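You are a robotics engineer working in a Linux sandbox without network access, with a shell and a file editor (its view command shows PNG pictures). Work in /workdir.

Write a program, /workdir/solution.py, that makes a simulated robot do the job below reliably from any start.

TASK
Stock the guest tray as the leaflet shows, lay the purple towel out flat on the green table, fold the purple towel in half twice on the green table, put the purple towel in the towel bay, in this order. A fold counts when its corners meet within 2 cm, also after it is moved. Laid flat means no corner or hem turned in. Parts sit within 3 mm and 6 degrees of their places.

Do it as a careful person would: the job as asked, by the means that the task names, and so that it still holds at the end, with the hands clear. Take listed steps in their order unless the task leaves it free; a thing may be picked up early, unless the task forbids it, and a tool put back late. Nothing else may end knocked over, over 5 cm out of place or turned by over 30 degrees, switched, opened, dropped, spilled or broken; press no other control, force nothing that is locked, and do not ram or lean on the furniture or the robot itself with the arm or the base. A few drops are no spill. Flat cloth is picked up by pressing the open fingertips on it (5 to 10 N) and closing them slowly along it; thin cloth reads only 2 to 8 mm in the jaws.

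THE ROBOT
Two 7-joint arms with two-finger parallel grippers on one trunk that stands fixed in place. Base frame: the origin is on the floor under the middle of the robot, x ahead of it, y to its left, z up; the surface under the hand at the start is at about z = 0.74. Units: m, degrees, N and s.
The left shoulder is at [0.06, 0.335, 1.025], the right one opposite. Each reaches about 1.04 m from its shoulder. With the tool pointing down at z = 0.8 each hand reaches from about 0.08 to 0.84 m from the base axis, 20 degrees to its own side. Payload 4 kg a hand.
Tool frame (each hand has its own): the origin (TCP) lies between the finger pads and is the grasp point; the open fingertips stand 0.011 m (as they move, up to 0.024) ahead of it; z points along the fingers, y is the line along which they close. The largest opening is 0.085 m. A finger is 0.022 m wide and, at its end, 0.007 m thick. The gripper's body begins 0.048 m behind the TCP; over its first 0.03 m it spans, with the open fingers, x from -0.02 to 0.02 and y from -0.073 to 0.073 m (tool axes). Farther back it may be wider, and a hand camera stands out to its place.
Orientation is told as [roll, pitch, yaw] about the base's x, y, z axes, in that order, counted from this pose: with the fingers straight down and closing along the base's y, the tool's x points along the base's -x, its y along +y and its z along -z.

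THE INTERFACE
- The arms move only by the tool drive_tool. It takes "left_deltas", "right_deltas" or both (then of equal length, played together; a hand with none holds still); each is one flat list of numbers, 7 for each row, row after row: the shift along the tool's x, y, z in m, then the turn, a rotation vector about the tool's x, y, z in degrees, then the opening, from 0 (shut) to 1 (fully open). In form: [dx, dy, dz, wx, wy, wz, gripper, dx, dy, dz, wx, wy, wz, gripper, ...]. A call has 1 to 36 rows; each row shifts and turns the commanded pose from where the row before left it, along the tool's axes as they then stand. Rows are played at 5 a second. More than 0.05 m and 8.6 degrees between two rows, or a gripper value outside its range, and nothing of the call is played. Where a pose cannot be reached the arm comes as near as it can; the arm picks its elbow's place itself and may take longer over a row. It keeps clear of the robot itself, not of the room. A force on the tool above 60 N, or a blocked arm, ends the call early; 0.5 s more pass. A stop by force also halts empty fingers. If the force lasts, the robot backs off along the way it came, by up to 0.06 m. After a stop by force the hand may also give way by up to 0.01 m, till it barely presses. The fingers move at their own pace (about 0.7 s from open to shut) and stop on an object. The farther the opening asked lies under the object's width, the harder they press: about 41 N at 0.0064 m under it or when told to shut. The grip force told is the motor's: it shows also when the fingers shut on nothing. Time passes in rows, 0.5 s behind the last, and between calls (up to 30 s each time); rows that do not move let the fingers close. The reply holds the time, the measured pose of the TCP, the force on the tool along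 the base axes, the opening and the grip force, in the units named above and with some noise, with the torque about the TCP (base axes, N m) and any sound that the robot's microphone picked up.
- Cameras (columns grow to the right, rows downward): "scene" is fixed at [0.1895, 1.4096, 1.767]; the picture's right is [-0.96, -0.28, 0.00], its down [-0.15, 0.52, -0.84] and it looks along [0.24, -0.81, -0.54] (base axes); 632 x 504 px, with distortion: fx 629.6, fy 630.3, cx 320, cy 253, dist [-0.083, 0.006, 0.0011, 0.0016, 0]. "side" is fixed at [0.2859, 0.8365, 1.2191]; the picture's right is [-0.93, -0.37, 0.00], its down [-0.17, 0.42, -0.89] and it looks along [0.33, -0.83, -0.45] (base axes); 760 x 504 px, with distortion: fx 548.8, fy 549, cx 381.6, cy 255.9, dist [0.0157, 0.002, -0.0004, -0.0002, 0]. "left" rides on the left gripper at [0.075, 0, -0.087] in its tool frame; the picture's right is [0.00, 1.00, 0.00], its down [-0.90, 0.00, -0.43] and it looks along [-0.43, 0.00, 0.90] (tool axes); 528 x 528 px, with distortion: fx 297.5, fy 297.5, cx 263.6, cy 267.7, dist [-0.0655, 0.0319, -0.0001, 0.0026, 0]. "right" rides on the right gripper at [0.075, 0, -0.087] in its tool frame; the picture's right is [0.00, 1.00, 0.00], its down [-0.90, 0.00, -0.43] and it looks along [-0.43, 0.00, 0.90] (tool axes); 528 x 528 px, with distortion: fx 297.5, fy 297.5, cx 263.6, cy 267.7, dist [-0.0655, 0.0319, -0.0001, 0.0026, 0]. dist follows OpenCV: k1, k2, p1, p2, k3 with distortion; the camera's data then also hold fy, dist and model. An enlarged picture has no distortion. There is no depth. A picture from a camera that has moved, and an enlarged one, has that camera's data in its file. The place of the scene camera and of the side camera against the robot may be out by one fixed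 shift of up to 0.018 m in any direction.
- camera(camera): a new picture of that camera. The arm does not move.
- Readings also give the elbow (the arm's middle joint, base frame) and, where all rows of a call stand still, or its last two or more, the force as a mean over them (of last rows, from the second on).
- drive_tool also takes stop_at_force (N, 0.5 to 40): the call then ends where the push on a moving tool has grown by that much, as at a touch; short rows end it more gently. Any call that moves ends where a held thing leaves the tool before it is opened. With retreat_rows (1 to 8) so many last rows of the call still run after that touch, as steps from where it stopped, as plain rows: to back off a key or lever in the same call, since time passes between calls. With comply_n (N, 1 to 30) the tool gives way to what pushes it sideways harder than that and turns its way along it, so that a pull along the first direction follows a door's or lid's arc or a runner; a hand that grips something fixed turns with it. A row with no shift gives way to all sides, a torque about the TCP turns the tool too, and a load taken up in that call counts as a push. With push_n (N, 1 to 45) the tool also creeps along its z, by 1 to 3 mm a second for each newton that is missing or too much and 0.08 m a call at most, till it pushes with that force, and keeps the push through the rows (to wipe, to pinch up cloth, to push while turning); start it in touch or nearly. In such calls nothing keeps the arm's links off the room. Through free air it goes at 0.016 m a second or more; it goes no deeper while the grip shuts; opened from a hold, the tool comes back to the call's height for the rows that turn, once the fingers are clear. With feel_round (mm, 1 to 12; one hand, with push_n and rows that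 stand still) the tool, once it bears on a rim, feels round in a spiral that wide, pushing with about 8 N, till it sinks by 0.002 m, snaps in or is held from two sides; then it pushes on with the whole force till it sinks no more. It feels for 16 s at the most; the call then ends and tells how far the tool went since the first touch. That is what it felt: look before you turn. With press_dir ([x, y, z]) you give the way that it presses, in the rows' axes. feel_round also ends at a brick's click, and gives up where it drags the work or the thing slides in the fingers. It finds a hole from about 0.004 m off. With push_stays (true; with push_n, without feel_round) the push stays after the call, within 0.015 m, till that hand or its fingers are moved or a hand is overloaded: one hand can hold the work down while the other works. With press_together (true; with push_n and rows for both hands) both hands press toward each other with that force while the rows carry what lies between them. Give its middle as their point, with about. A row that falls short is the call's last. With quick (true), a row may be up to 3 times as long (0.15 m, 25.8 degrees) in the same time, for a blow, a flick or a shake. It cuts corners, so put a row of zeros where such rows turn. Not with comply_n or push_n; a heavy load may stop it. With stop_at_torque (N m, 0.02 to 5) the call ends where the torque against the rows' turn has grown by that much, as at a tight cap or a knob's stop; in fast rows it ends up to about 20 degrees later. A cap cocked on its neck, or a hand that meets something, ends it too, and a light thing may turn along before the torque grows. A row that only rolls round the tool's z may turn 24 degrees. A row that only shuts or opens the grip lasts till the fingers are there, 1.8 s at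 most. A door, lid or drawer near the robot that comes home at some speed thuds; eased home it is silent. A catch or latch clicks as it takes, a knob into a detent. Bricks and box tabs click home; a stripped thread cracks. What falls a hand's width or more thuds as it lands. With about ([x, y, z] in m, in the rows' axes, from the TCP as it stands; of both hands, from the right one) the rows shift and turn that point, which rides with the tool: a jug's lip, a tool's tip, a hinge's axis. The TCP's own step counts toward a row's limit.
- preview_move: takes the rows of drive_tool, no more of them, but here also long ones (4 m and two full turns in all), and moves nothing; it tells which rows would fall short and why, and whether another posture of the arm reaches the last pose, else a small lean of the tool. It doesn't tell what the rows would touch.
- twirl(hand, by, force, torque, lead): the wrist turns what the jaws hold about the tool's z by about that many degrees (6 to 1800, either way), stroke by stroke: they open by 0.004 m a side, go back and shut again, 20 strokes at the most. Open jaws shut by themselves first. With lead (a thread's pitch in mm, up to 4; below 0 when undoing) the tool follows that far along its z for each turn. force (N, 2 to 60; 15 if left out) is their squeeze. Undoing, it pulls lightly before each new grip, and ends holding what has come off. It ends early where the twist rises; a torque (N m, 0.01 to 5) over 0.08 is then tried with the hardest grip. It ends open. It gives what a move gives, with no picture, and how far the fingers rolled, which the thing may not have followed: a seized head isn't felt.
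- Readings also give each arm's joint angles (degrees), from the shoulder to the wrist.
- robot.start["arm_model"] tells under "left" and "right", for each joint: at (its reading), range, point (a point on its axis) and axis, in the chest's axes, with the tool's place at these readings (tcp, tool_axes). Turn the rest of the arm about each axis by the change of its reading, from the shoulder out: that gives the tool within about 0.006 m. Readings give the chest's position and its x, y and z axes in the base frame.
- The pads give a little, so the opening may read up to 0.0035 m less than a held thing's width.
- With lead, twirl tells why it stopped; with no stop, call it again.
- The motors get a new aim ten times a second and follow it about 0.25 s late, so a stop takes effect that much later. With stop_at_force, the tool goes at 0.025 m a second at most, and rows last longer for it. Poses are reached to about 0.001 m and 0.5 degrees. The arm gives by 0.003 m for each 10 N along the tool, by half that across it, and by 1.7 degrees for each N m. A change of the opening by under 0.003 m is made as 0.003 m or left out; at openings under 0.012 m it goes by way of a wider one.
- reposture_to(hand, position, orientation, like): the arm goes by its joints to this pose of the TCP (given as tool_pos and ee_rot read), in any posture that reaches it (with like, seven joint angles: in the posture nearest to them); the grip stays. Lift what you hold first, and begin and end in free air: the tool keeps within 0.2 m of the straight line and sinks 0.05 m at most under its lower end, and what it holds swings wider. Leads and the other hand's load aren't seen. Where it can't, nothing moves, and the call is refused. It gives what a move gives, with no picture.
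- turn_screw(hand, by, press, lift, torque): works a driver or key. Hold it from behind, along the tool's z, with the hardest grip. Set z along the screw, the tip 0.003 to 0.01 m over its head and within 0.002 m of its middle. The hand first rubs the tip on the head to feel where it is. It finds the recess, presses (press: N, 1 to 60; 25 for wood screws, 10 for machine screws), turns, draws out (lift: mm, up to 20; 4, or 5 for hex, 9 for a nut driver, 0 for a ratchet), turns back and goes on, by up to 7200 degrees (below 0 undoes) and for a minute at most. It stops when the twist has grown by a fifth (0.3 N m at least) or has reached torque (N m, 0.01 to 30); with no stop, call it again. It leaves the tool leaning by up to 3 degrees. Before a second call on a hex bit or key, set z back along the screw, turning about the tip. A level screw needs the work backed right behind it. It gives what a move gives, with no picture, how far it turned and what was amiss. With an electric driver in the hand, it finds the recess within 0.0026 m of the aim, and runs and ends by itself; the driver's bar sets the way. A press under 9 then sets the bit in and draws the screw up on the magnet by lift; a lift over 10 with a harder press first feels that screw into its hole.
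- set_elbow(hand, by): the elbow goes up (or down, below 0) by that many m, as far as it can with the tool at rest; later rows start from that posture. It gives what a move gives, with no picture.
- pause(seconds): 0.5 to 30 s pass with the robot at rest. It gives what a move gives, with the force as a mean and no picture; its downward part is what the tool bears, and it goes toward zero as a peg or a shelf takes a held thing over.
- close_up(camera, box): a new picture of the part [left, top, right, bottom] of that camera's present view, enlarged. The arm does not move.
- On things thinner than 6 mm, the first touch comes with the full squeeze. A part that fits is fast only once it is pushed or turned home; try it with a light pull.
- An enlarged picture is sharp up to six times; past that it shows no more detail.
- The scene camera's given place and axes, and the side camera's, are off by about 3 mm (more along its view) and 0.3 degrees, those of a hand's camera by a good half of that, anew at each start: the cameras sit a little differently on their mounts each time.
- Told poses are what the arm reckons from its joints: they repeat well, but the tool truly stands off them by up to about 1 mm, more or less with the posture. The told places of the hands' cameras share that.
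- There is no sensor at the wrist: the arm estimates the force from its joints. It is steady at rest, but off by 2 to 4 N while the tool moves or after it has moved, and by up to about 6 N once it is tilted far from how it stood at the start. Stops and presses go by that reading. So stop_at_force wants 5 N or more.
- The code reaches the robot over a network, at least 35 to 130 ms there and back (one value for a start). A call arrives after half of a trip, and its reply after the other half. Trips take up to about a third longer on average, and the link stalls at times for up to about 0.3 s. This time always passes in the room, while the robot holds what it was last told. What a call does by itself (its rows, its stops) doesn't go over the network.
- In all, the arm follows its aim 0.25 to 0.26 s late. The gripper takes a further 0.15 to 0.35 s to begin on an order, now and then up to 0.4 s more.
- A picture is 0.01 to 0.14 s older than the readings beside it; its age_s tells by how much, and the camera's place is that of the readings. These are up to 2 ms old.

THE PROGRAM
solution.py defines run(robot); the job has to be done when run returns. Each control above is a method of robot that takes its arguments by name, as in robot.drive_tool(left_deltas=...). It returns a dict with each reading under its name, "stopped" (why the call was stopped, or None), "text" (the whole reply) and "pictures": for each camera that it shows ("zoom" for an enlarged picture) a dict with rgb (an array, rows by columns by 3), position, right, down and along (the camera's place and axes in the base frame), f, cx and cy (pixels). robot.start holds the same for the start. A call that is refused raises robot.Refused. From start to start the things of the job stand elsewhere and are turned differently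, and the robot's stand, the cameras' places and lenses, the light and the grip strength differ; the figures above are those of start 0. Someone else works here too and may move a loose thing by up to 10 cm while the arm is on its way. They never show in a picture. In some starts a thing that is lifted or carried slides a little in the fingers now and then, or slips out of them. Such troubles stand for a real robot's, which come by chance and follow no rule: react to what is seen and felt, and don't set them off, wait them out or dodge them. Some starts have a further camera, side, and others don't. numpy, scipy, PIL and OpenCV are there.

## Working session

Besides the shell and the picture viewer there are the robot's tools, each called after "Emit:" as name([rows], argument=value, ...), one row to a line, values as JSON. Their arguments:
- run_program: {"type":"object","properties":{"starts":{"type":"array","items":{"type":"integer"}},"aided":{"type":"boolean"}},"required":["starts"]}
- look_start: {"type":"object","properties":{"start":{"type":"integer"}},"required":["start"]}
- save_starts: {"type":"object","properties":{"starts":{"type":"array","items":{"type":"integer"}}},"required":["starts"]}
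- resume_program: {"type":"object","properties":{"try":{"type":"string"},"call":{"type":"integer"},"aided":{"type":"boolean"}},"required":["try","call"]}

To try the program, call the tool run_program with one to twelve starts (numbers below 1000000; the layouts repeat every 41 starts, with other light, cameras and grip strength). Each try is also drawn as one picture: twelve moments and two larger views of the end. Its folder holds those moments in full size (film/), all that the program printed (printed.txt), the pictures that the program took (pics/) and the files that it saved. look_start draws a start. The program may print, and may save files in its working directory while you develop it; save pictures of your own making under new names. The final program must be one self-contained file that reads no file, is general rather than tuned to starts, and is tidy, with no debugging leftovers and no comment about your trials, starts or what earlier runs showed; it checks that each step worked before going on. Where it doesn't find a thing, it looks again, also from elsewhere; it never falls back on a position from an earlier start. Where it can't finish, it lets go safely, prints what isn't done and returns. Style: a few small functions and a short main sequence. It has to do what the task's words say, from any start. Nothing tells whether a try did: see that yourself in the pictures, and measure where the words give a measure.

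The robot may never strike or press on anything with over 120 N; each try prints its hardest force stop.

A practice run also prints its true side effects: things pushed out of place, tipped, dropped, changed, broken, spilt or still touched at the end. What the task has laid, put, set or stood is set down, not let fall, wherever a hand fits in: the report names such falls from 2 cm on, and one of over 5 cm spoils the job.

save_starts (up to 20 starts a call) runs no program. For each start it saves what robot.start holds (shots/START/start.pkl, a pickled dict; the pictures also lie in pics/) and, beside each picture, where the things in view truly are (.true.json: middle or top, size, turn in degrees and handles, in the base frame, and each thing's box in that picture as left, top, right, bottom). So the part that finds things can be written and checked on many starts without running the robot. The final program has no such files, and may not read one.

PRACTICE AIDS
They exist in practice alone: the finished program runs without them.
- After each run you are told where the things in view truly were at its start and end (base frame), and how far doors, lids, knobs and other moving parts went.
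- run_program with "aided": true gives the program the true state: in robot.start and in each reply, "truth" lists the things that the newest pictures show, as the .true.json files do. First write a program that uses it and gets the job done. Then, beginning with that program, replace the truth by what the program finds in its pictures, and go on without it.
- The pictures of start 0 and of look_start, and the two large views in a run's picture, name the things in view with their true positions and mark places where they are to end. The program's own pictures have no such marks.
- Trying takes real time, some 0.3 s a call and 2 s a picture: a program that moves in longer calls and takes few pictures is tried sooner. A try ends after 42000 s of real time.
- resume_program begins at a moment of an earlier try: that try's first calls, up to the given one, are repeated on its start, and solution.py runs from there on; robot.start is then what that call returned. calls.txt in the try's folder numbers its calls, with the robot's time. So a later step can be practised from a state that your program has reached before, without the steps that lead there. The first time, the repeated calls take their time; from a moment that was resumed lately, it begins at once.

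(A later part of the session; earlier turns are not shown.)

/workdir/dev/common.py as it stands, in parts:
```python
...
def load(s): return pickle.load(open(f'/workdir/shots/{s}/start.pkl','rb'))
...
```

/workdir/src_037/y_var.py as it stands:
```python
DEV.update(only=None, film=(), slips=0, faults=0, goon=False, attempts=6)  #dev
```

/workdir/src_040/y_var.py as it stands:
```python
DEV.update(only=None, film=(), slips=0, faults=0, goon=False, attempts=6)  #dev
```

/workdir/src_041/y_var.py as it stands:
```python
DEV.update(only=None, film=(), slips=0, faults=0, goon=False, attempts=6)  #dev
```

View /workdir/view/a.png

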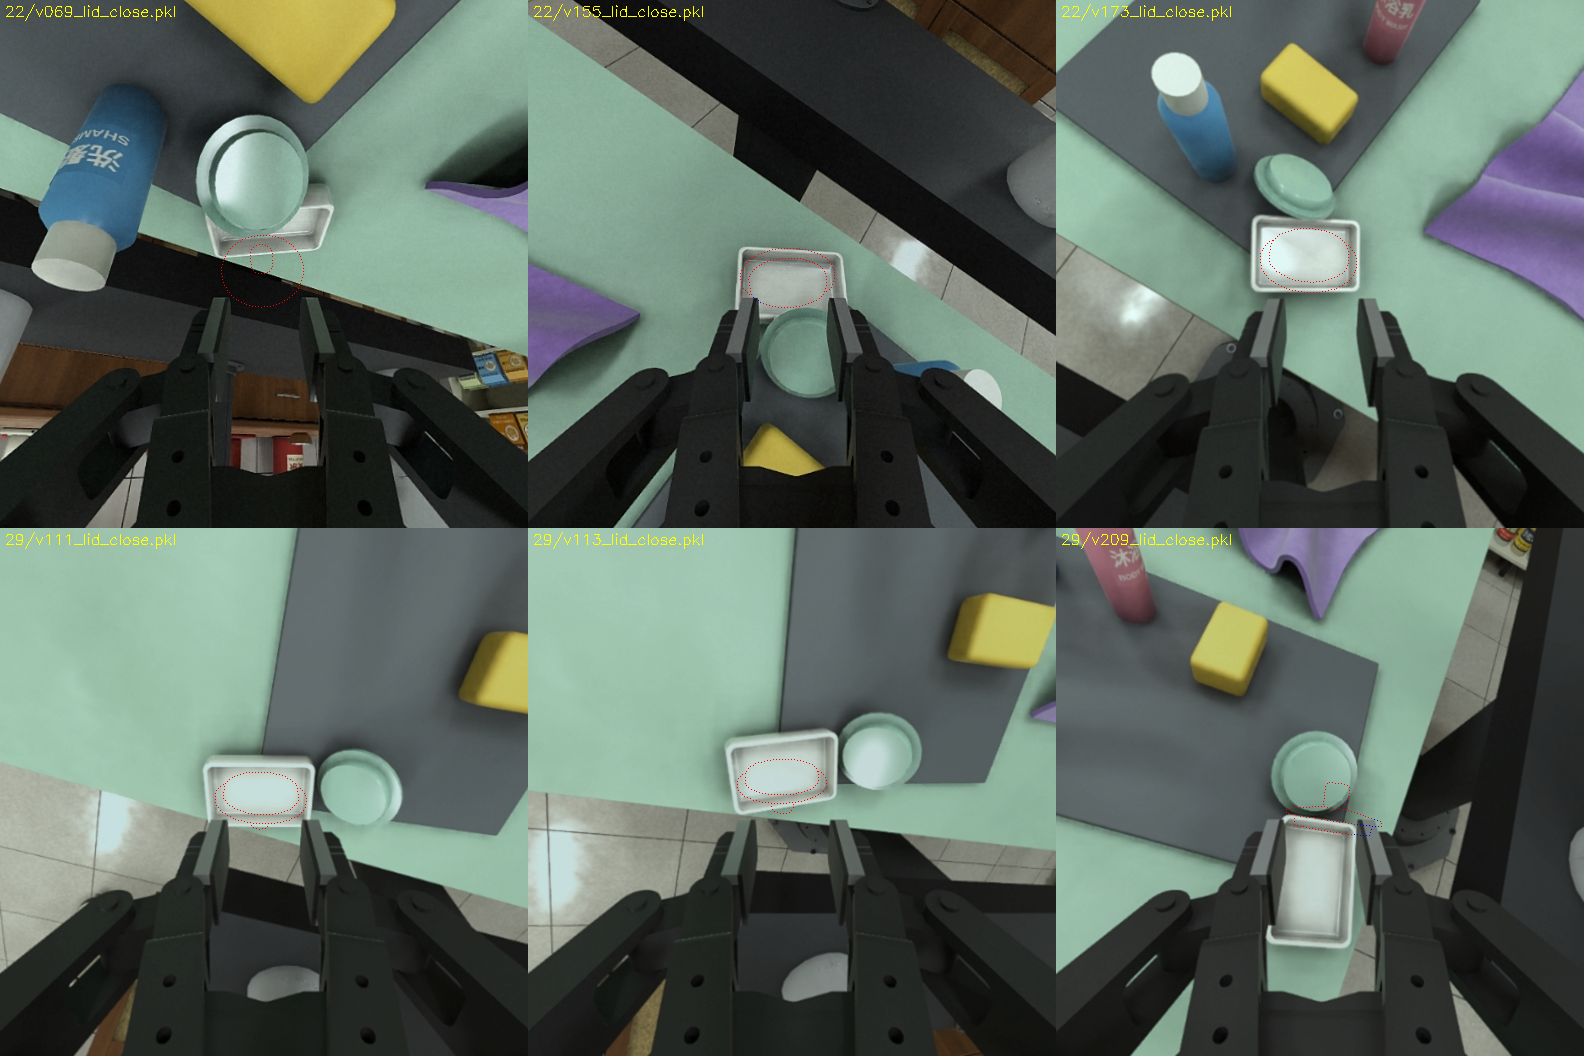

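```bash
cd /workdir && awk -F'[][ ]' '$2>=34 && $2<=165' runs/042_start23/log.txt | grep "cup\|Trouble" | grep -v "in hand" | cut -c1-170; awk -F'[][ ]' '$2>=255 && $2<=296' runs/042_start19/log.txt | grep "shampoo\|Trouble\|level" | cut -c1-170; grep "update shampoo" runs/042_start19/log.txt | head -8;  python3 - <<'E'
import pickle
for f in ('runs/042_start23/s048.pkl',):
    D=pickle.load(open(f,'rb')); print({(t['name'],tuple(t['centre']),t['tilt'],t['yaw']) for _,ts in D['all'] for t in ts or [] if 'cup' in t['name']})
E
ls runs/042_start23/s*.pkl runs/042_start19/s*.pkl runs/042_start19/v*shampoo_close*
```

```text
[34 84 370] INJECT slip cup row 11 [ 627.1 -200.5  792.7] yaw -4.4 tilt 0.7
[34 84 370] Trouble: Trouble('injected slip')
[48 106 474] update cup 0.27 [ 535.8 -177.9  774.7] yaw -74.2 tilt 93.5
[49 106 526] update cup 0.38 [410.1 410.1 793.5] yaw -152.1 tilt 91.6
[49 106 526] Trouble: Trouble('the cup is not to be seen')
[61 143 593] update cup 0.46 [ 619.6 -197.5  776.7] yaw -108.0 tilt 90.7
[62 143 628] Trouble: Trouble('neither hand can get at the cup')
[74 171 691] update cup 0.3 [430.9 447.8 776. ] yaw 25.8 tilt 93.7
[75 171 747] update cup 0.45 [452.1 217.6 773.9] yaw 90.3 tilt 91.9
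[75 171 747] relay cup left 2.95 [ 508. -104.  740.] yaw -90.0 tilt 0.0 grip [-7.9  0.  67.2] yaw 180.0 tilt 150.0
[78 201 788] close cup [[0.02, 0.25], [0.31, 0.34]] [450.8 138.  764.1] yaw -128.9 tilt 76.2
[78 201 788] Trouble: Trouble('the cup is no longer where it was')
[93 224 868] update cup 0.27 [436.2 320.3 767.5] yaw 133.7 tilt 84.0
[94 224 918] update cup 0.42 [588.1 243.4 762.8] yaw 4.6 tilt 72.8
[94 224 919] relay cup left 7.62 [489.3 -71.5 768. ] yaw -60.0 tilt 90.0 grip [-8.2 -2.2 45.5] yaw 15.0 tilt 105.0
[96 251 953] close cup [[0.03, 0.25], [0.31, 0.34]] [658.7 217.3 773.9] yaw 66.2 tilt 89.3
[96 251 953] Trouble: Trouble('the cup is no longer where it was')
[110 271 1039] update cup 0.24 [ 520.7 -200.7  774.5] yaw -36.3 tilt 89.6
[111 271 1103] update cup 0.37 [359.1 427.6 767.4] yaw -20.8 tilt 83.2
[111 271 1103] Trouble: Trouble('the cup is not to be seen')
[123 306 1175] update cup 0.51 [ 619.8 -202.   787.6] yaw -7.7 tilt 78.2
[124 306 1211] relay cup right 4.49 [475.5 -89.2 768. ] yaw -30.0 tilt 90.0 grip [-8.5  0.  45.5] yaw 180.0 tilt 105.0
[127 327 1228] close cup [[0.76, 0.76], [0.73, 0.76]] [ 619.9 -199.6  779.6] yaw 20.5 tilt 65.1
[130 332 1245] grip cup 0.056 0.0551 16.5 [1.1 0.1 0.2] r[0.  0.3 0.1] [-5.0, 54.0, -35.8, 79.0, 42.5, 51.3, 130.9]
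[136 343 1288] relay cup right 2.29 [ 460. -188.  740.] yaw -45.0 tilt 0.0 grip [-9.4  0.  61.1] yaw 180.0 tilt 135.0
[139 346 1301] close cup [[0.99, 0.72], [0.65, 0.68]] [474.7 -91.  767. ] yaw -105.7 tilt 88.1
[142 351 1321] grip cup 0.056 0.0557 16.6 [-0.1  0.1 -0.4] r[ 0.1 -0.   0.2] [0.9, 73.0, -21.4, 50.1, -8.9, 92.7, 138.2]
[147 361 1364] seat cup 0.52 grip [ 0.   0.  70.4] yaw -45.0 tilt 180.0
[151 371 1395] close cup [[1.28, 0.82], [0.72, 0.75]] [ 460.7 -188.4  738.5] yaw -43.6 tilt 0.3
[154 377 1411] grip cup 0.056 0.0551 16.5 [-0.1 -0.2 -0.5] r[ 0.2 -0.3  0.3] [36.9, 35.8, 25.9, 110.0, -24.2, 39.3, -86.6]
[161 387 1462] lowered cup 0.1 [-1.2 -0.1 -0.1] r[-0.  -0.  -0.2] [-0.7, 0.2, 0.9] [26.3, 50.3, 27.2, 74.7, -24.7, 60.3, -89.1]
[257 490 2130] update shampoo 0.5 [392.7 340.8 850.8] yaw -0.0 tilt 179.7
[257 490 2132] relay shampoo left 7.67 [342.8  -5.5 755. ] yaw -60.0 tilt 90.0 grip [  8.5 -14.7  26.3] yaw 120.0 tilt 60.0
[260 500 2173] close shampoo [[0.5, 0.5], [0.56, 0.59]] [391.  344.5 763.1] yaw -178.2 tilt 7.4
[260 500 2173]   level 0.86 [390.8 343.  747. ] yaw -177.5 tilt 0.0 TRUE err [ 0.8  0.  -0. ] yaw 48.0 tilt 0 z 0.79
[260 500 2173] Trouble: Trouble('the shampoo lies the other way round')
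[274 516 2257] update shampoo 0.81 [391.9 340.5 746.6] yaw 125.2 tilt 2.1
[275 516 2263] update shampoo 0.47 [392.4 341.  850.8] yaw -0.7 tilt 179.8
[275 516 2265] relay shampoo left 7.67 [346.8 -17.5 755. ] yaw -60.0 tilt 90.0 grip [  8.5 -14.7  26.3] yaw 120.0 tilt 60.0
[277 523 2281] close shampoo [[0.51, 0.51], [0.56, 0.59]] [390.7 342.7 762.1] yaw -177.2 tilt 7.6
[277 523 2281]   level 0.86 [390.5 343.1 747. ] yaw -176.9 tilt 0.0 TRUE err [ 0.5  0.1 -0. ] yaw 48.0 tilt 0 z 0.79
[277 523 2281] Trouble: Trouble('the shampoo lies the other way round')
[291 540 2344] update shampoo 0.9 [391.  341.  746.8] yaw 169.4 tilt 1.4
[292 540 2352] update shampoo 0.69 [392.6 347.6 747.3] yaw 169.2 tilt 8.8
[292 540 2353] relay shampoo left 0.38 [384.  12. 740.] yaw -90.0 tilt 0.0 grip [ 0.   0.  72.4] yaw 90.0 tilt 180.0
[295 546 2368] close shampoo [[0.84, 0.84], [0.6, 0.63]] [391.2 343.2 746.5] yaw 169.3 tilt 0.2
[295 546 2368]   level 0.84 [390.9 343.  747. ] yaw 168.7 tilt 0.0 TRUE err [ 0.9 -0.  -0. ] yaw 48.0 tilt 0 z 0.79
[14 16 94] update shampoo 0.65 [391.9 340.8 747.3] yaw -0.1 tilt 1.9
[77 148 645] update shampoo 0.89 [389.4 342.8 747. ] yaw -3.3 tilt 0.5
[146 272 1135] update shampoo 0.85 [389.3 342.6 746.8] yaw -3.0 tilt 0.2
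[166 302 1249] update shampoo 0.88 [392.1 342.  746.4] yaw -2.5 tilt 1.1
[257 490 2130] update shampoo 0.5 [392.7 340.8 850.8] yaw -0.0 tilt 179.7
[274 516 2257] update shampoo 0.81 [391.9 340.5 746.6] yaw 125.2 tilt 2.1
[275 516 2263] update shampoo 0.47 [392.4 341.  850.8] yaw -0.7 tilt 179.8
[291 540 2344] update shampoo 0.9 [391.  341.  746.8] yaw 169.4 tilt 1.4
{('green rinsing cup', (0.654, -0.203, 0.794), 64, -101.0), ('green cup lid', (0.519, 0.444, 0.761), 0, -101.0)}
runs/042_start19/s014.pkl
runs/042_start19/s077.pkl
runs/042_start19/s146.pkl
runs/042_start19/s166.pkl
runs/042_start19/s274.pkl
runs/042_start19/s291.pkl
runs/042_start19/s328.pkl
runs/042_start19/v260_shampoo_close.pkl
runs/042_start19/v277_shampoo_close.pkl
runs/042_start19/v295_shampoo_close.pkl
runs/042_start19/v306_shampoo_close.pkl
runs/042_start19/v308_shampoo_close.pkl
runs/042_start19/v310_shampoo_close.pkl
runs/042_start19/v332_shampoo_close.pkl
runs/042_start19/v343_shampoo_close.pkl
runs/042_start19/v346_shampoo_close.pkl
runs/042_start19/v348_shampoo_close.pkl
runs/042_start23/s014.pkl
runs/042_start23/s048.pkl
runs/042_start23/s061.pkl
runs/042_start23/s074.pkl
runs/042_start23/s093.pkl
runs/042_start23/s110.pkl
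runs/042_start23/s123.pkl
runs/042_start23/s188.pkl
runs/042_start23/s369.pkl
```

```bash
cd /workdir && ls && wc -l src/*.py && cat build.sh && cat src/y_var.py && cat src/z_main.py
```

```text
build.sh
dev
pics
runs
shots
solution.py
src
src_034
src_035
src_036
src_037
src_040
src_041
start0
view
   108 src/a_geometry.py
   158 src/b_motion.py
   106 src/c_shapes.py
   303 src/d_vision.py
   198 src/e_scene.py
   245 src/f_planning.py
   326 src/g_parts.py
   385 src/h_towel.py
    61 src/y_dev.py
     1 src/y_var.py
    65 src/z_main.py
  1956 total
#!/bin/bash
# dev build: all sources; "./build.sh final" strips the dev lines and files
cd /workdir
if [ "$1" = final ]; then cat $(ls src/*.py | grep -v '/y_') | grep -v '#dev$' > solution.py; else cat src/*.py > solution.py; fi
python3 -c "import solution" && wc -l solution.py
DEV.update(only=None, film=(), slips=0.25, faults=0, goon=False, attempts=12)  #dev


# ---------------------------------------------------------------- the job

def free_hand(scene, hand):
    """Set down whatever the hand holds, and draw the open jaws back."""
    with suppress(Trouble):
        hand.resume()
        hand.arrive()
    for _ in range(2):
        if hand.holds() and isinstance(hand.load, Part):
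            with suppress(Trouble):
                put_aside(scene, hand)
                hand.play()
    if hand.holds():
        hand.shift(Z * (TABLE - hand.aim[2, 3]), stride=0.004).play(stop_at_force=6)
    if hand.load:
        hand.load.frame, hand.load.lost, hand.load = None, True, None
    if hand.aim[2, 3] < 1:
        hand.grip(max(hand.reading('width') + PUT_ROOM, 0.025))
        hand.go(within_reach(hand, backed(hand.aim, 0.05)), stride=0.02).play()


def free_hands(scene):
    for hand in scene.arms.hands:
        with suppress(Trouble):
            free_hand(scene, hand)


def persist(scene, attempts, step, *arguments):
    """Do a step; after trouble, free the hands, look at everything afresh and try again."""
    for attempt in range(attempts):
        try:
            if attempt:
                free_hands(scene)
                scene.survey(scene.tour())
                dump(scene)  #dev
            return step(scene, *arguments)
        except (Trouble, ValueError) as trouble:
            note('Trouble:', repr(trouble) if isinstance(trouble, Trouble) else traceback.format_exc())  #dev
            print(f'Trouble: {trouble}')
    raise Trouble('too many attempts')


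def run(robot):
    scene = Scene(Arms(robot))
    watch(scene)  #dev
    steps = [(f'seat the {part.name}', 12, stock, part) for part in scene.parts]
    steps += [('lay the towel flat and fold it', 4, fold_toward), ('fold the towel again', 4, fold_across),
              ('put the towel in the bay', 4, stow)]
    if DEV['only']: steps = [step for step in steps if any(word in step[0] for word in DEV['only'])]  #dev
    steps = [(step[0], min(step[1], DEV['attempts']), *step[2:]) for step in steps]  #dev
    try:
        scene.settle_in()
        dump(scene)  #dev
        while steps:
            persist(scene, *steps[0][1:])
            steps.pop(0)
    except (Trouble, ValueError) as trouble:
        print(f'Stopped ({trouble}). Not done: ' + '; '.join(step[0] for step in steps))
    free_hands(scene)
    for hand in scene.arms.hands:
        with suppress(Trouble):
            park(scene, hand)
    note('end')  #dev
```

```bash
cd /workdir && cat src/a_geometry.py src/b_motion.py src/c_shapes.py
```

```text
"""Stock the guest tray, then flatten, fold and stow the towel.

The left hand fetches each part to a free spot of the table, and the right hand seats it in the
tray. Everything is located by fitting shape models to the pictures of the hand cameras.
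Units are metres, degrees and newtons; poses are 4 x 4 matrices in the base frame.
"""
import copy
import itertools
from contextlib import suppress
from dataclasses import dataclass, replace
from functools import cached_property, lru_cache
from operator import itemgetter

import cv2
import numpy as np
from scipy import ndimage
from scipy.spatial.transform import Rotation

X, Y, Z = np.eye(3)
TABLE = 0.74
JAWS = 0.085
DOWN = np.diag([-1.0, 1.0, -1.0])


class Trouble(Exception):
    """A step did not work out; the scene has to be looked at again."""


# ---------------------------------------------------------------- geometry

def unit(v):
    return v / np.maximum(np.linalg.norm(v, axis=-1, keepdims=True), 1e-12)


def flat(v):
    return np.asarray(v, float) * (1, 1, 0)


def distance(a, b):
    return float(np.linalg.norm(np.asarray(a) - b))


def heading(v):
    return np.degrees(np.arctan2(v[1], v[0]))


def nearest_turn(angle, to):
    """The same direction as this angle, within half a turn of another."""
    return to + (angle - to + 180) % 360 - 180


def angle_between(a, b):
    return np.degrees(np.arccos(np.clip(unit(a) @ unit(b), -1, 1)))


def turn(axis, degrees=1.0):
    return Rotation.from_rotvec(np.asarray(axis, float) * degrees, degrees=True).as_matrix()


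def rotvec(rotation):
    return Rotation.from_matrix(rotation).as_rotvec(degrees=True)


def pose(position=(0, 0, 0), rotation=np.eye(3)):
    result = np.eye(4)
    result[:3, :3], result[:3, 3] = rotation, position
    return result


def place(frame, points):
    return np.asarray(points) @ frame[:3, :3].T + frame[:3, 3]


def moved(frame, shift):
    return pose(shift) @ frame


def inverse(frame):
    return np.linalg.inv(frame)


def swing(start, end):
    """The shortest rotation, as a vector in degrees, that takes one direction to another."""
    return unit(np.cross(start, end)) * angle_between(start, end)


def tilt_of(frame):
    return angle_between(frame[:3, 2], Z)


def lies(frame):
    return abs(frame[2, 2]) < 0.5


def levelled(rotation):
    """The nearest rotation that has one of its axes upright."""
    axis = rotation[:, abs(rotation[2]).argmax()]
    return turn(swing(axis, Z * np.sign(axis[2]))) @ rotation


def tool_pose(position, yaw, lean=(0, 0, 0)):
    return pose(position, turn(lean) @ turn(Z, yaw) @ DOWN)


def yaw_and_lean(tool):
    lean = swing(-Z, tool[:3, 2])
    return heading(turn(lean).T @ tool[:3, :3] @ -X), lean


# ---------------------------------------------------------------- moving the arms

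UPPER_ARM, FOREARM, WRIST_TO_TOOL = 0.421, 0.314, 0.3095


def tip_ahead(width):
    """How far the fingertips stand ahead of the tool point at this opening."""
    return 0.024 - 0.013 * (width / JAWS) ** 2


class Hand:
    """One arm: the pose that it was last sent to, and the rows that wait to be played."""

    def __init__(self, arms, name, side):
        self.arms, self.name, self.side = arms, name, side
        self.shoulder = np.array([0.06, 0.335 * side, 1.025])
        self.opening = min(self.reading('width'), JAWS)
        self.load = self.held = None  # the part in the jaws, and its pose in the tool's frame
        self.resume()

    @property
    def other(self):
        return self.arms.hands[self.side > 0]

    def reading(self, what):
        return self.arms.latest[f'{self.name}_{what}']

    def measured(self):
        rotation = Rotation.from_euler('xyz', self.reading('ee_rot'), degrees=True).as_matrix()
        return pose(self.reading('tool_pos'), rotation @ DOWN)

    def holds(self):
        return self.reading('grip_force') > 5 and self.reading('width') > self.opening + 0.001

    def resume(self):
        """Carry on from where the arm really is."""
        self.rows, self.aim = [], self.measured()
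        self.yaw = self.unwound(self.aim, self.reading('joint angles')[6])

    def wrist_and_elbow(self, tool):
        """Where they are from the shoulder at this pose, with the elbow up."""
        arm = tool[:3, 3] - WRIST_TO_TOOL * tool[:3, 2] - self.shoulder
        along = min((arm @ arm + UPPER_ARM ** 2 - FOREARM ** 2) / (2 * np.linalg.norm(arm)), UPPER_ARM)
        return arm, unit(arm) * along + unit(Z - unit(arm) * unit(arm)[2]) * np.sqrt(UPPER_ARM ** 2 - along ** 2)

    def posture(self, tool):
        """Bearing, span, wrist bend, forearm roll and wrist winding at this pose, with the elbow up."""
        arm, elbow = self.wrist_and_elbow(tool)
        hinge = np.cross(tool[:3, 2], arm - elbow) @ tool[:3, :3]
        winding = nearest_turn(self.side * (90 - heading(hinge)), 15)
        roll = angle_between(tool[:3, :3] @ hinge, np.cross(arm, Z))
        return heading(arm), np.linalg.norm(arm), angle_between(arm - elbow, tool[:3, 2]), roll, winding

    def unwound(self, tool, winding=15):
        """The yaw of a pose, counted so that the wrist is wound about this much there."""
        bearing, *_, exact = self.posture(tool)
        return nearest_turn(yaw_and_lean(tool)[0], bearing + 180 - self.side * nearest_turn(exact, winding))

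    def reaches(self, tool):
        _, span, bend, roll, winding = self.posture(tool)
        return 0.275 < span < 0.72 and 18 < bend < 110 and roll < 85 and -158 < winding < 178

    def path(self, start, yaw, goal, stride, rows=1):
        """Evenly spaced poses from start (at this unwound yaw) to goal, and the yaw at the end."""
        end = self.unwound(goal)
        if abs(nearest_turn(end, yaw) - yaw) < 5:
            end = nearest_turn(end, yaw)
        lean, last_lean = yaw_and_lean(start)[1], yaw_and_lean(goal)[1]
        turning = np.hypot(end - yaw, distance(lean, last_lean)) * 1.06
        count = int(max(rows, np.ceil(distance(start[:3, 3], goal[:3, 3]) / stride), np.ceil(turning / 8)))
        return [tool_pose(start[:3, 3] + (goal[:3, 3] - start[:3, 3]) * t, yaw + (end - yaw) * t,
                          lean + (last_lean - lean) * t) for t in np.arange(1, count + 1) / count], end

    def step(self, goal, opening=None):
        """Queue one row."""
        change = inverse(self.aim) @ goal
        self.opening = self.opening if opening is None else float(np.clip(opening, 0, JAWS))
        self.rows.append([*change[:3, 3], *rotvec(change[:3, :3]), self.opening / JAWS])
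        self.aim = goal

    def go(self, goal, opening=None, stride=0.045, rows=1):
        """Queue a straight move."""
        poses, self.yaw = self.path(self.aim, self.yaw, goal, stride, rows)
        for each in poses:
            self.step(each, opening)
        return self

    def shift(self, by, opening=None, stride=0.045):
        return self.go(moved(self.aim, by), opening, stride)

    def grip(self, opening):
        self.step(self.aim, opening)
        self.play()

    def reposture(self, tool):
        """Go to a pose by the joints, ending with the elbow up."""
        bearing, _, bend, _, winding = self.posture(tool)
        angles = Rotation.from_matrix(tool[:3, :3] @ DOWN).as_euler('xyz', degrees=True)
        self.arms.call('reposture_to', hand=self.name, position=tool[:3, 3].tolist(), orientation=angles.tolist(),
                       like=[-float(bearing), 20, 0, 80, 0, float(bend), float(winding)])
        self.resume()

    def play(self, **options):
        return self.arms.play(**options)

    def arrive(self):
        """Run the queued rows, and raise the elbow again if it has sunk on the way."""
        self.play()
        sunk = self.shoulder[2] + self.wrist_and_elbow(self.aim)[1][2] - self.reading('elbow')[2]
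        if sunk > 0.035:
            note('elbow', self.name, round(sunk, 3), self.reading('joint angles'))  #dev
            with suppress(Trouble):
                self.arms.call('set_elbow', hand=self.name, by=float(sunk))
            self.resume()
            note('   ->', self.reading('joint angles'))  #dev


class Arms:
    """Plays the queued rows of both hands together and keeps the newest readings."""

    def __init__(self, robot):
        self.robot, self.latest = robot, robot.start
        self.left, self.right = self.hands = Hand(self, 'left', 1), Hand(self, 'right', -1)

    def call(self, control, **arguments):
        try:
            reply = getattr(self.robot, control)(**arguments)
        except self.robot.Refused as refusal:
            for hand in self.hands:
                hand.resume()
            raise Trouble(f'{control} was refused: {refusal}') from refusal
        self.latest = reply if 'left_tool_pos' in reply else self.latest
        return reply

    def play(self, **options):
        """Run the queued rows. With options the tool may feel its way; tells why it stopped."""
        inject(self, options)  #dev
        movers = [hand for hand in self.hands if hand.rows]
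        stopped = None
        while not stopped and any(hand.rows for hand in movers):
            count = min(36, max(len(hand.rows) for hand in movers))
            deltas = {}
            for hand in movers:
                rows = (hand.rows + [[0] * 6 + [hand.opening / JAWS]] * count)[:count]
                deltas[f'{hand.name}_deltas'] = [float(value) for row in rows for value in row]
                hand.rows = hand.rows[count:]
            stopped = self.call('drive_tool', **deltas, **options)['stopped']
        for hand in movers:
            error = inverse(hand.aim) @ hand.measured()
            if not options and (np.linalg.norm(error[:3, 3]) > 0.012 or np.linalg.norm(rotvec(error[:3, :3])) > 5):
                stopped = stopped or f'the {hand.name} hand fell short'
            hand.resume()
        if stopped and 'force on the tool changed' not in stopped and 'feel_round' not in options: note('stopped:', stopped, [l for l in self.latest['text'].split('\n') if 'reach' in l])  #dev
        if stopped and not options:
            raise Trouble(stopped)
        return stopped


# ---------------------------------------------------------------- shapes (sizes given in mm)

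def loop(length, width, corner, height, at=(0, 0)):
    """The outline of a level rectangle with rounded corners."""
    points = []
    for quarter, (sx, sy) in enumerate([(1, 1), (-1, 1), (-1, -1), (1, -1)]):
        for angle in np.radians(90 * quarter + np.linspace(0, 90, 2 + int(min(corner, 10)))):
            points.append([at[0] + sx * (length / 2 - corner) + corner * np.cos(angle),
                           at[1] + sy * (width / 2 - corner) + corner * np.sin(angle), height])
    return np.array(points) / 1000


def ring(diameter, height, at=(0, 0)):
    return loop(diameter, diameter, diameter / 2, height, at)


def prism(length, width, corner, bottom, top, at=(0, 0)):
    return np.vstack([loop(length, width, corner, bottom, at), loop(length, width, corner, top, at)])


def lathed(*profile):
    return np.vstack([ring(diameter, height) for diameter, height in profile])


@dataclass(eq=False)
class Shape:
    """Convex solids, rims that are darker inside, and a colour range (hue, saturation, value)."""
    solids: list
    rims: list
    colour: tuple
    symmetry: int  # the turn after which it looks the same; 0 if round
    blocks: list = None  # what the hand must avoid, if not the solids
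    label: str = None  # how white a bottle's lettering is (0 to 9), every 5 degrees across its -y side

    @cached_property
    def points(self):
        return np.vstack(self.solids)

    @cached_property
    def size(self):
        return np.ptp(self.points, axis=0)

    @cached_property
    def middle(self):
        return Z * (self.points[:, 2].min() + self.size[2] / 2)

    def lit(self, attitude):
        """The same shape, allowed to look brighter if it is tipped over, with its sides to the light."""
        return self if attitude[2, 2] > 0.7 else replace(self, colour=(*self.colour[:2], (self.colour[2][0], 1.5)))

    def bare(self, above=0):
        """The same shape in any colour, and only as much of it as stands above a height."""
        return replace(self, solids=[np.maximum(solid, (-1, -1, above)) for solid in self.solids], colour=ANY_COLOUR)


ANY_COLOUR = ((0, 360), (0, 1), (0, 9))


def bottle(colour, label):
    return Shape([lathed((28, 0), (30, 1), (30, 65), (20, 71.5)), lathed((20, 71.5), (20, 86))], [], colour, 0, label=label)


CUP = Shape([lathed((55, 0), (56, 1), (56, 74.3), (54.6, 75))], [ring(50, 75)], ((125, 175), (0.18, 0.6), (0.08, 0.62)), 0)
LID = Shape([lathed((46, 0), (48, 6)), lathed((58, 6), (58, 9), (16, 13)), lathed((15, 13), (15, 26), (13, 28))], [],
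            ((110, 190), (0.02, 0.32), (0.5, 1.5)), 0)
BOX = Shape([np.vstack([prism(24, 18, 1, 0.7, 159.3), prism(22.6, 16.6, 0.5, 0, 160)]), prism(23.4, 17.4, 0.5, 159.6, 159.7)], [],
            ((37, 85), (0.14, 0.52), (0.23, 1.3)), 180)
DISH = Shape([np.vstack([loop(65, 41, 1.5, 0), loop(71.4, 47.4, 4.7, 1.3), prism(74, 50, 6, 4.5, 18)])], [loop(68.6, 44.6, 3, 18)],
             ((0, 360), (0, 0.15), (0.55, 1.5)), 180)
SOAP = Shape([np.vstack([prism(62, 38, 5, 3, 21), prism(56, 32, 2, 0, 24)])], [], ((38, 75), (0.42, 1), (0.45, 1.5)), 180)
BLUE_BOTTLE = bottle(((178, 225), (0.25, 1), (0.25, 1.3)), '028999999699999996999999950')
PINK_BOTTLE = bottle(((320, 375), (0.14, 0.8), (0.25, 1.3)), '015545854245665652577564110')
LEAFLET = Shape([np.vstack([loop(420, 193, 0, 0), loop(420, 2, 0, 265, (0, 70))])], [], ((0, 360), (0, 0.16), (0.5, 1.5)), 360,
                [prism(420, 193 - 0.63 * low, 0, low, low + 26.5, (0, 0.315 * low)) for low in np.arange(10) * 26.5])
PADS = Shape([prism(21.8, 37.5, 4.9, 42.6, 49.05)[:, [0, 2, 1]] * (1, side, 1) + (0.0004, 0, -0.008) for side in (1, -1)],
             [], ANY_COLOUR, 360)

TRAY_TOP = 26
CUP_HOLE, DISH_RECESS, BAY = (-62, 135), (-58, 66), (0, -70)
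BOX_SLOTS, BOTTLE_HOLES = [(12, 142), (72, 142)], [(14, 66), (76, 66)]
TRAY = Shape([prism(210, 350, 0.5, 0, TRAY_TOP)],
             [ring(57.6, TRAY_TOP, CUP_HOLE), loop(75.6, 51.6, 0, TRAY_TOP, DISH_RECESS), loop(198, 198, 0, TRAY_TOP, BAY)]
             + [loop(25.6, 19.6, 0, TRAY_TOP, at) for at in BOX_SLOTS]
             + [ring(31.5, TRAY_TOP, at) for at in BOTTLE_HOLES], ((15, 44), (0.33, 0.85), (0.15, 1.1)), 360,
             [prism(210, 350, 0, 0, 5)] + [prism(*size, 0, 0, TRAY_TOP, at) for size, at in [
                 ((210, 146), (0, 102)), ((210, 6), (0, -172)), ((6, 350), (102, 0)), ((6, 350), (-102, 0))]])
BOARD = Shape([prism(200, 300, 0, 0, 7)], [], ((0, 360), (0, 0.3), (0.14, 0.52)), 180)
HOLDER = Shape([prism(36, 30, 0, 0, 20)], [], None, 180)
TOWEL_COLOUR = ((235, 300), (0.12, 1), (0.08, 1.2))
TABLE_COLOUR = ((120, 168), (0.12, 0.32), (0.45, 1.05))


def hand_blocks(width):
    """Boxes (low corner, high corner) in the tool frame that hold the gripper at this opening."""
    inner, tip = width * 500, tip_ahead(width) * 1000
    finger = [((-8, inner, tip - 8), (8, inner + 7, tip)),
              ((-11, inner, tip - 38), (11, inner + 7, tip - 3)),
              ((-8, inner, tip - 38), (8, inner + 13, tip - 8)),
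              ((-18, max(inner - 1, 0), tip - 60), (18, inner + 31, tip - 38)),
              ((-20, 0, -100), (20, 64 + inner / 4.5, -48))]
    mirrored = [((a[0], -b[1], a[2]), (b[0], -a[1], b[2])) for a, b in finger]
    behind = [((-55, -38, -125), (38, 38, -80)), ((38, -24, -122), (102, 24, -82)),
              ((-47, -47, -300), (47, 47, -125)), ((47, -45, -170), (82, 45, -138))]
    return np.array(finger + mirrored + behind) / 1000
```

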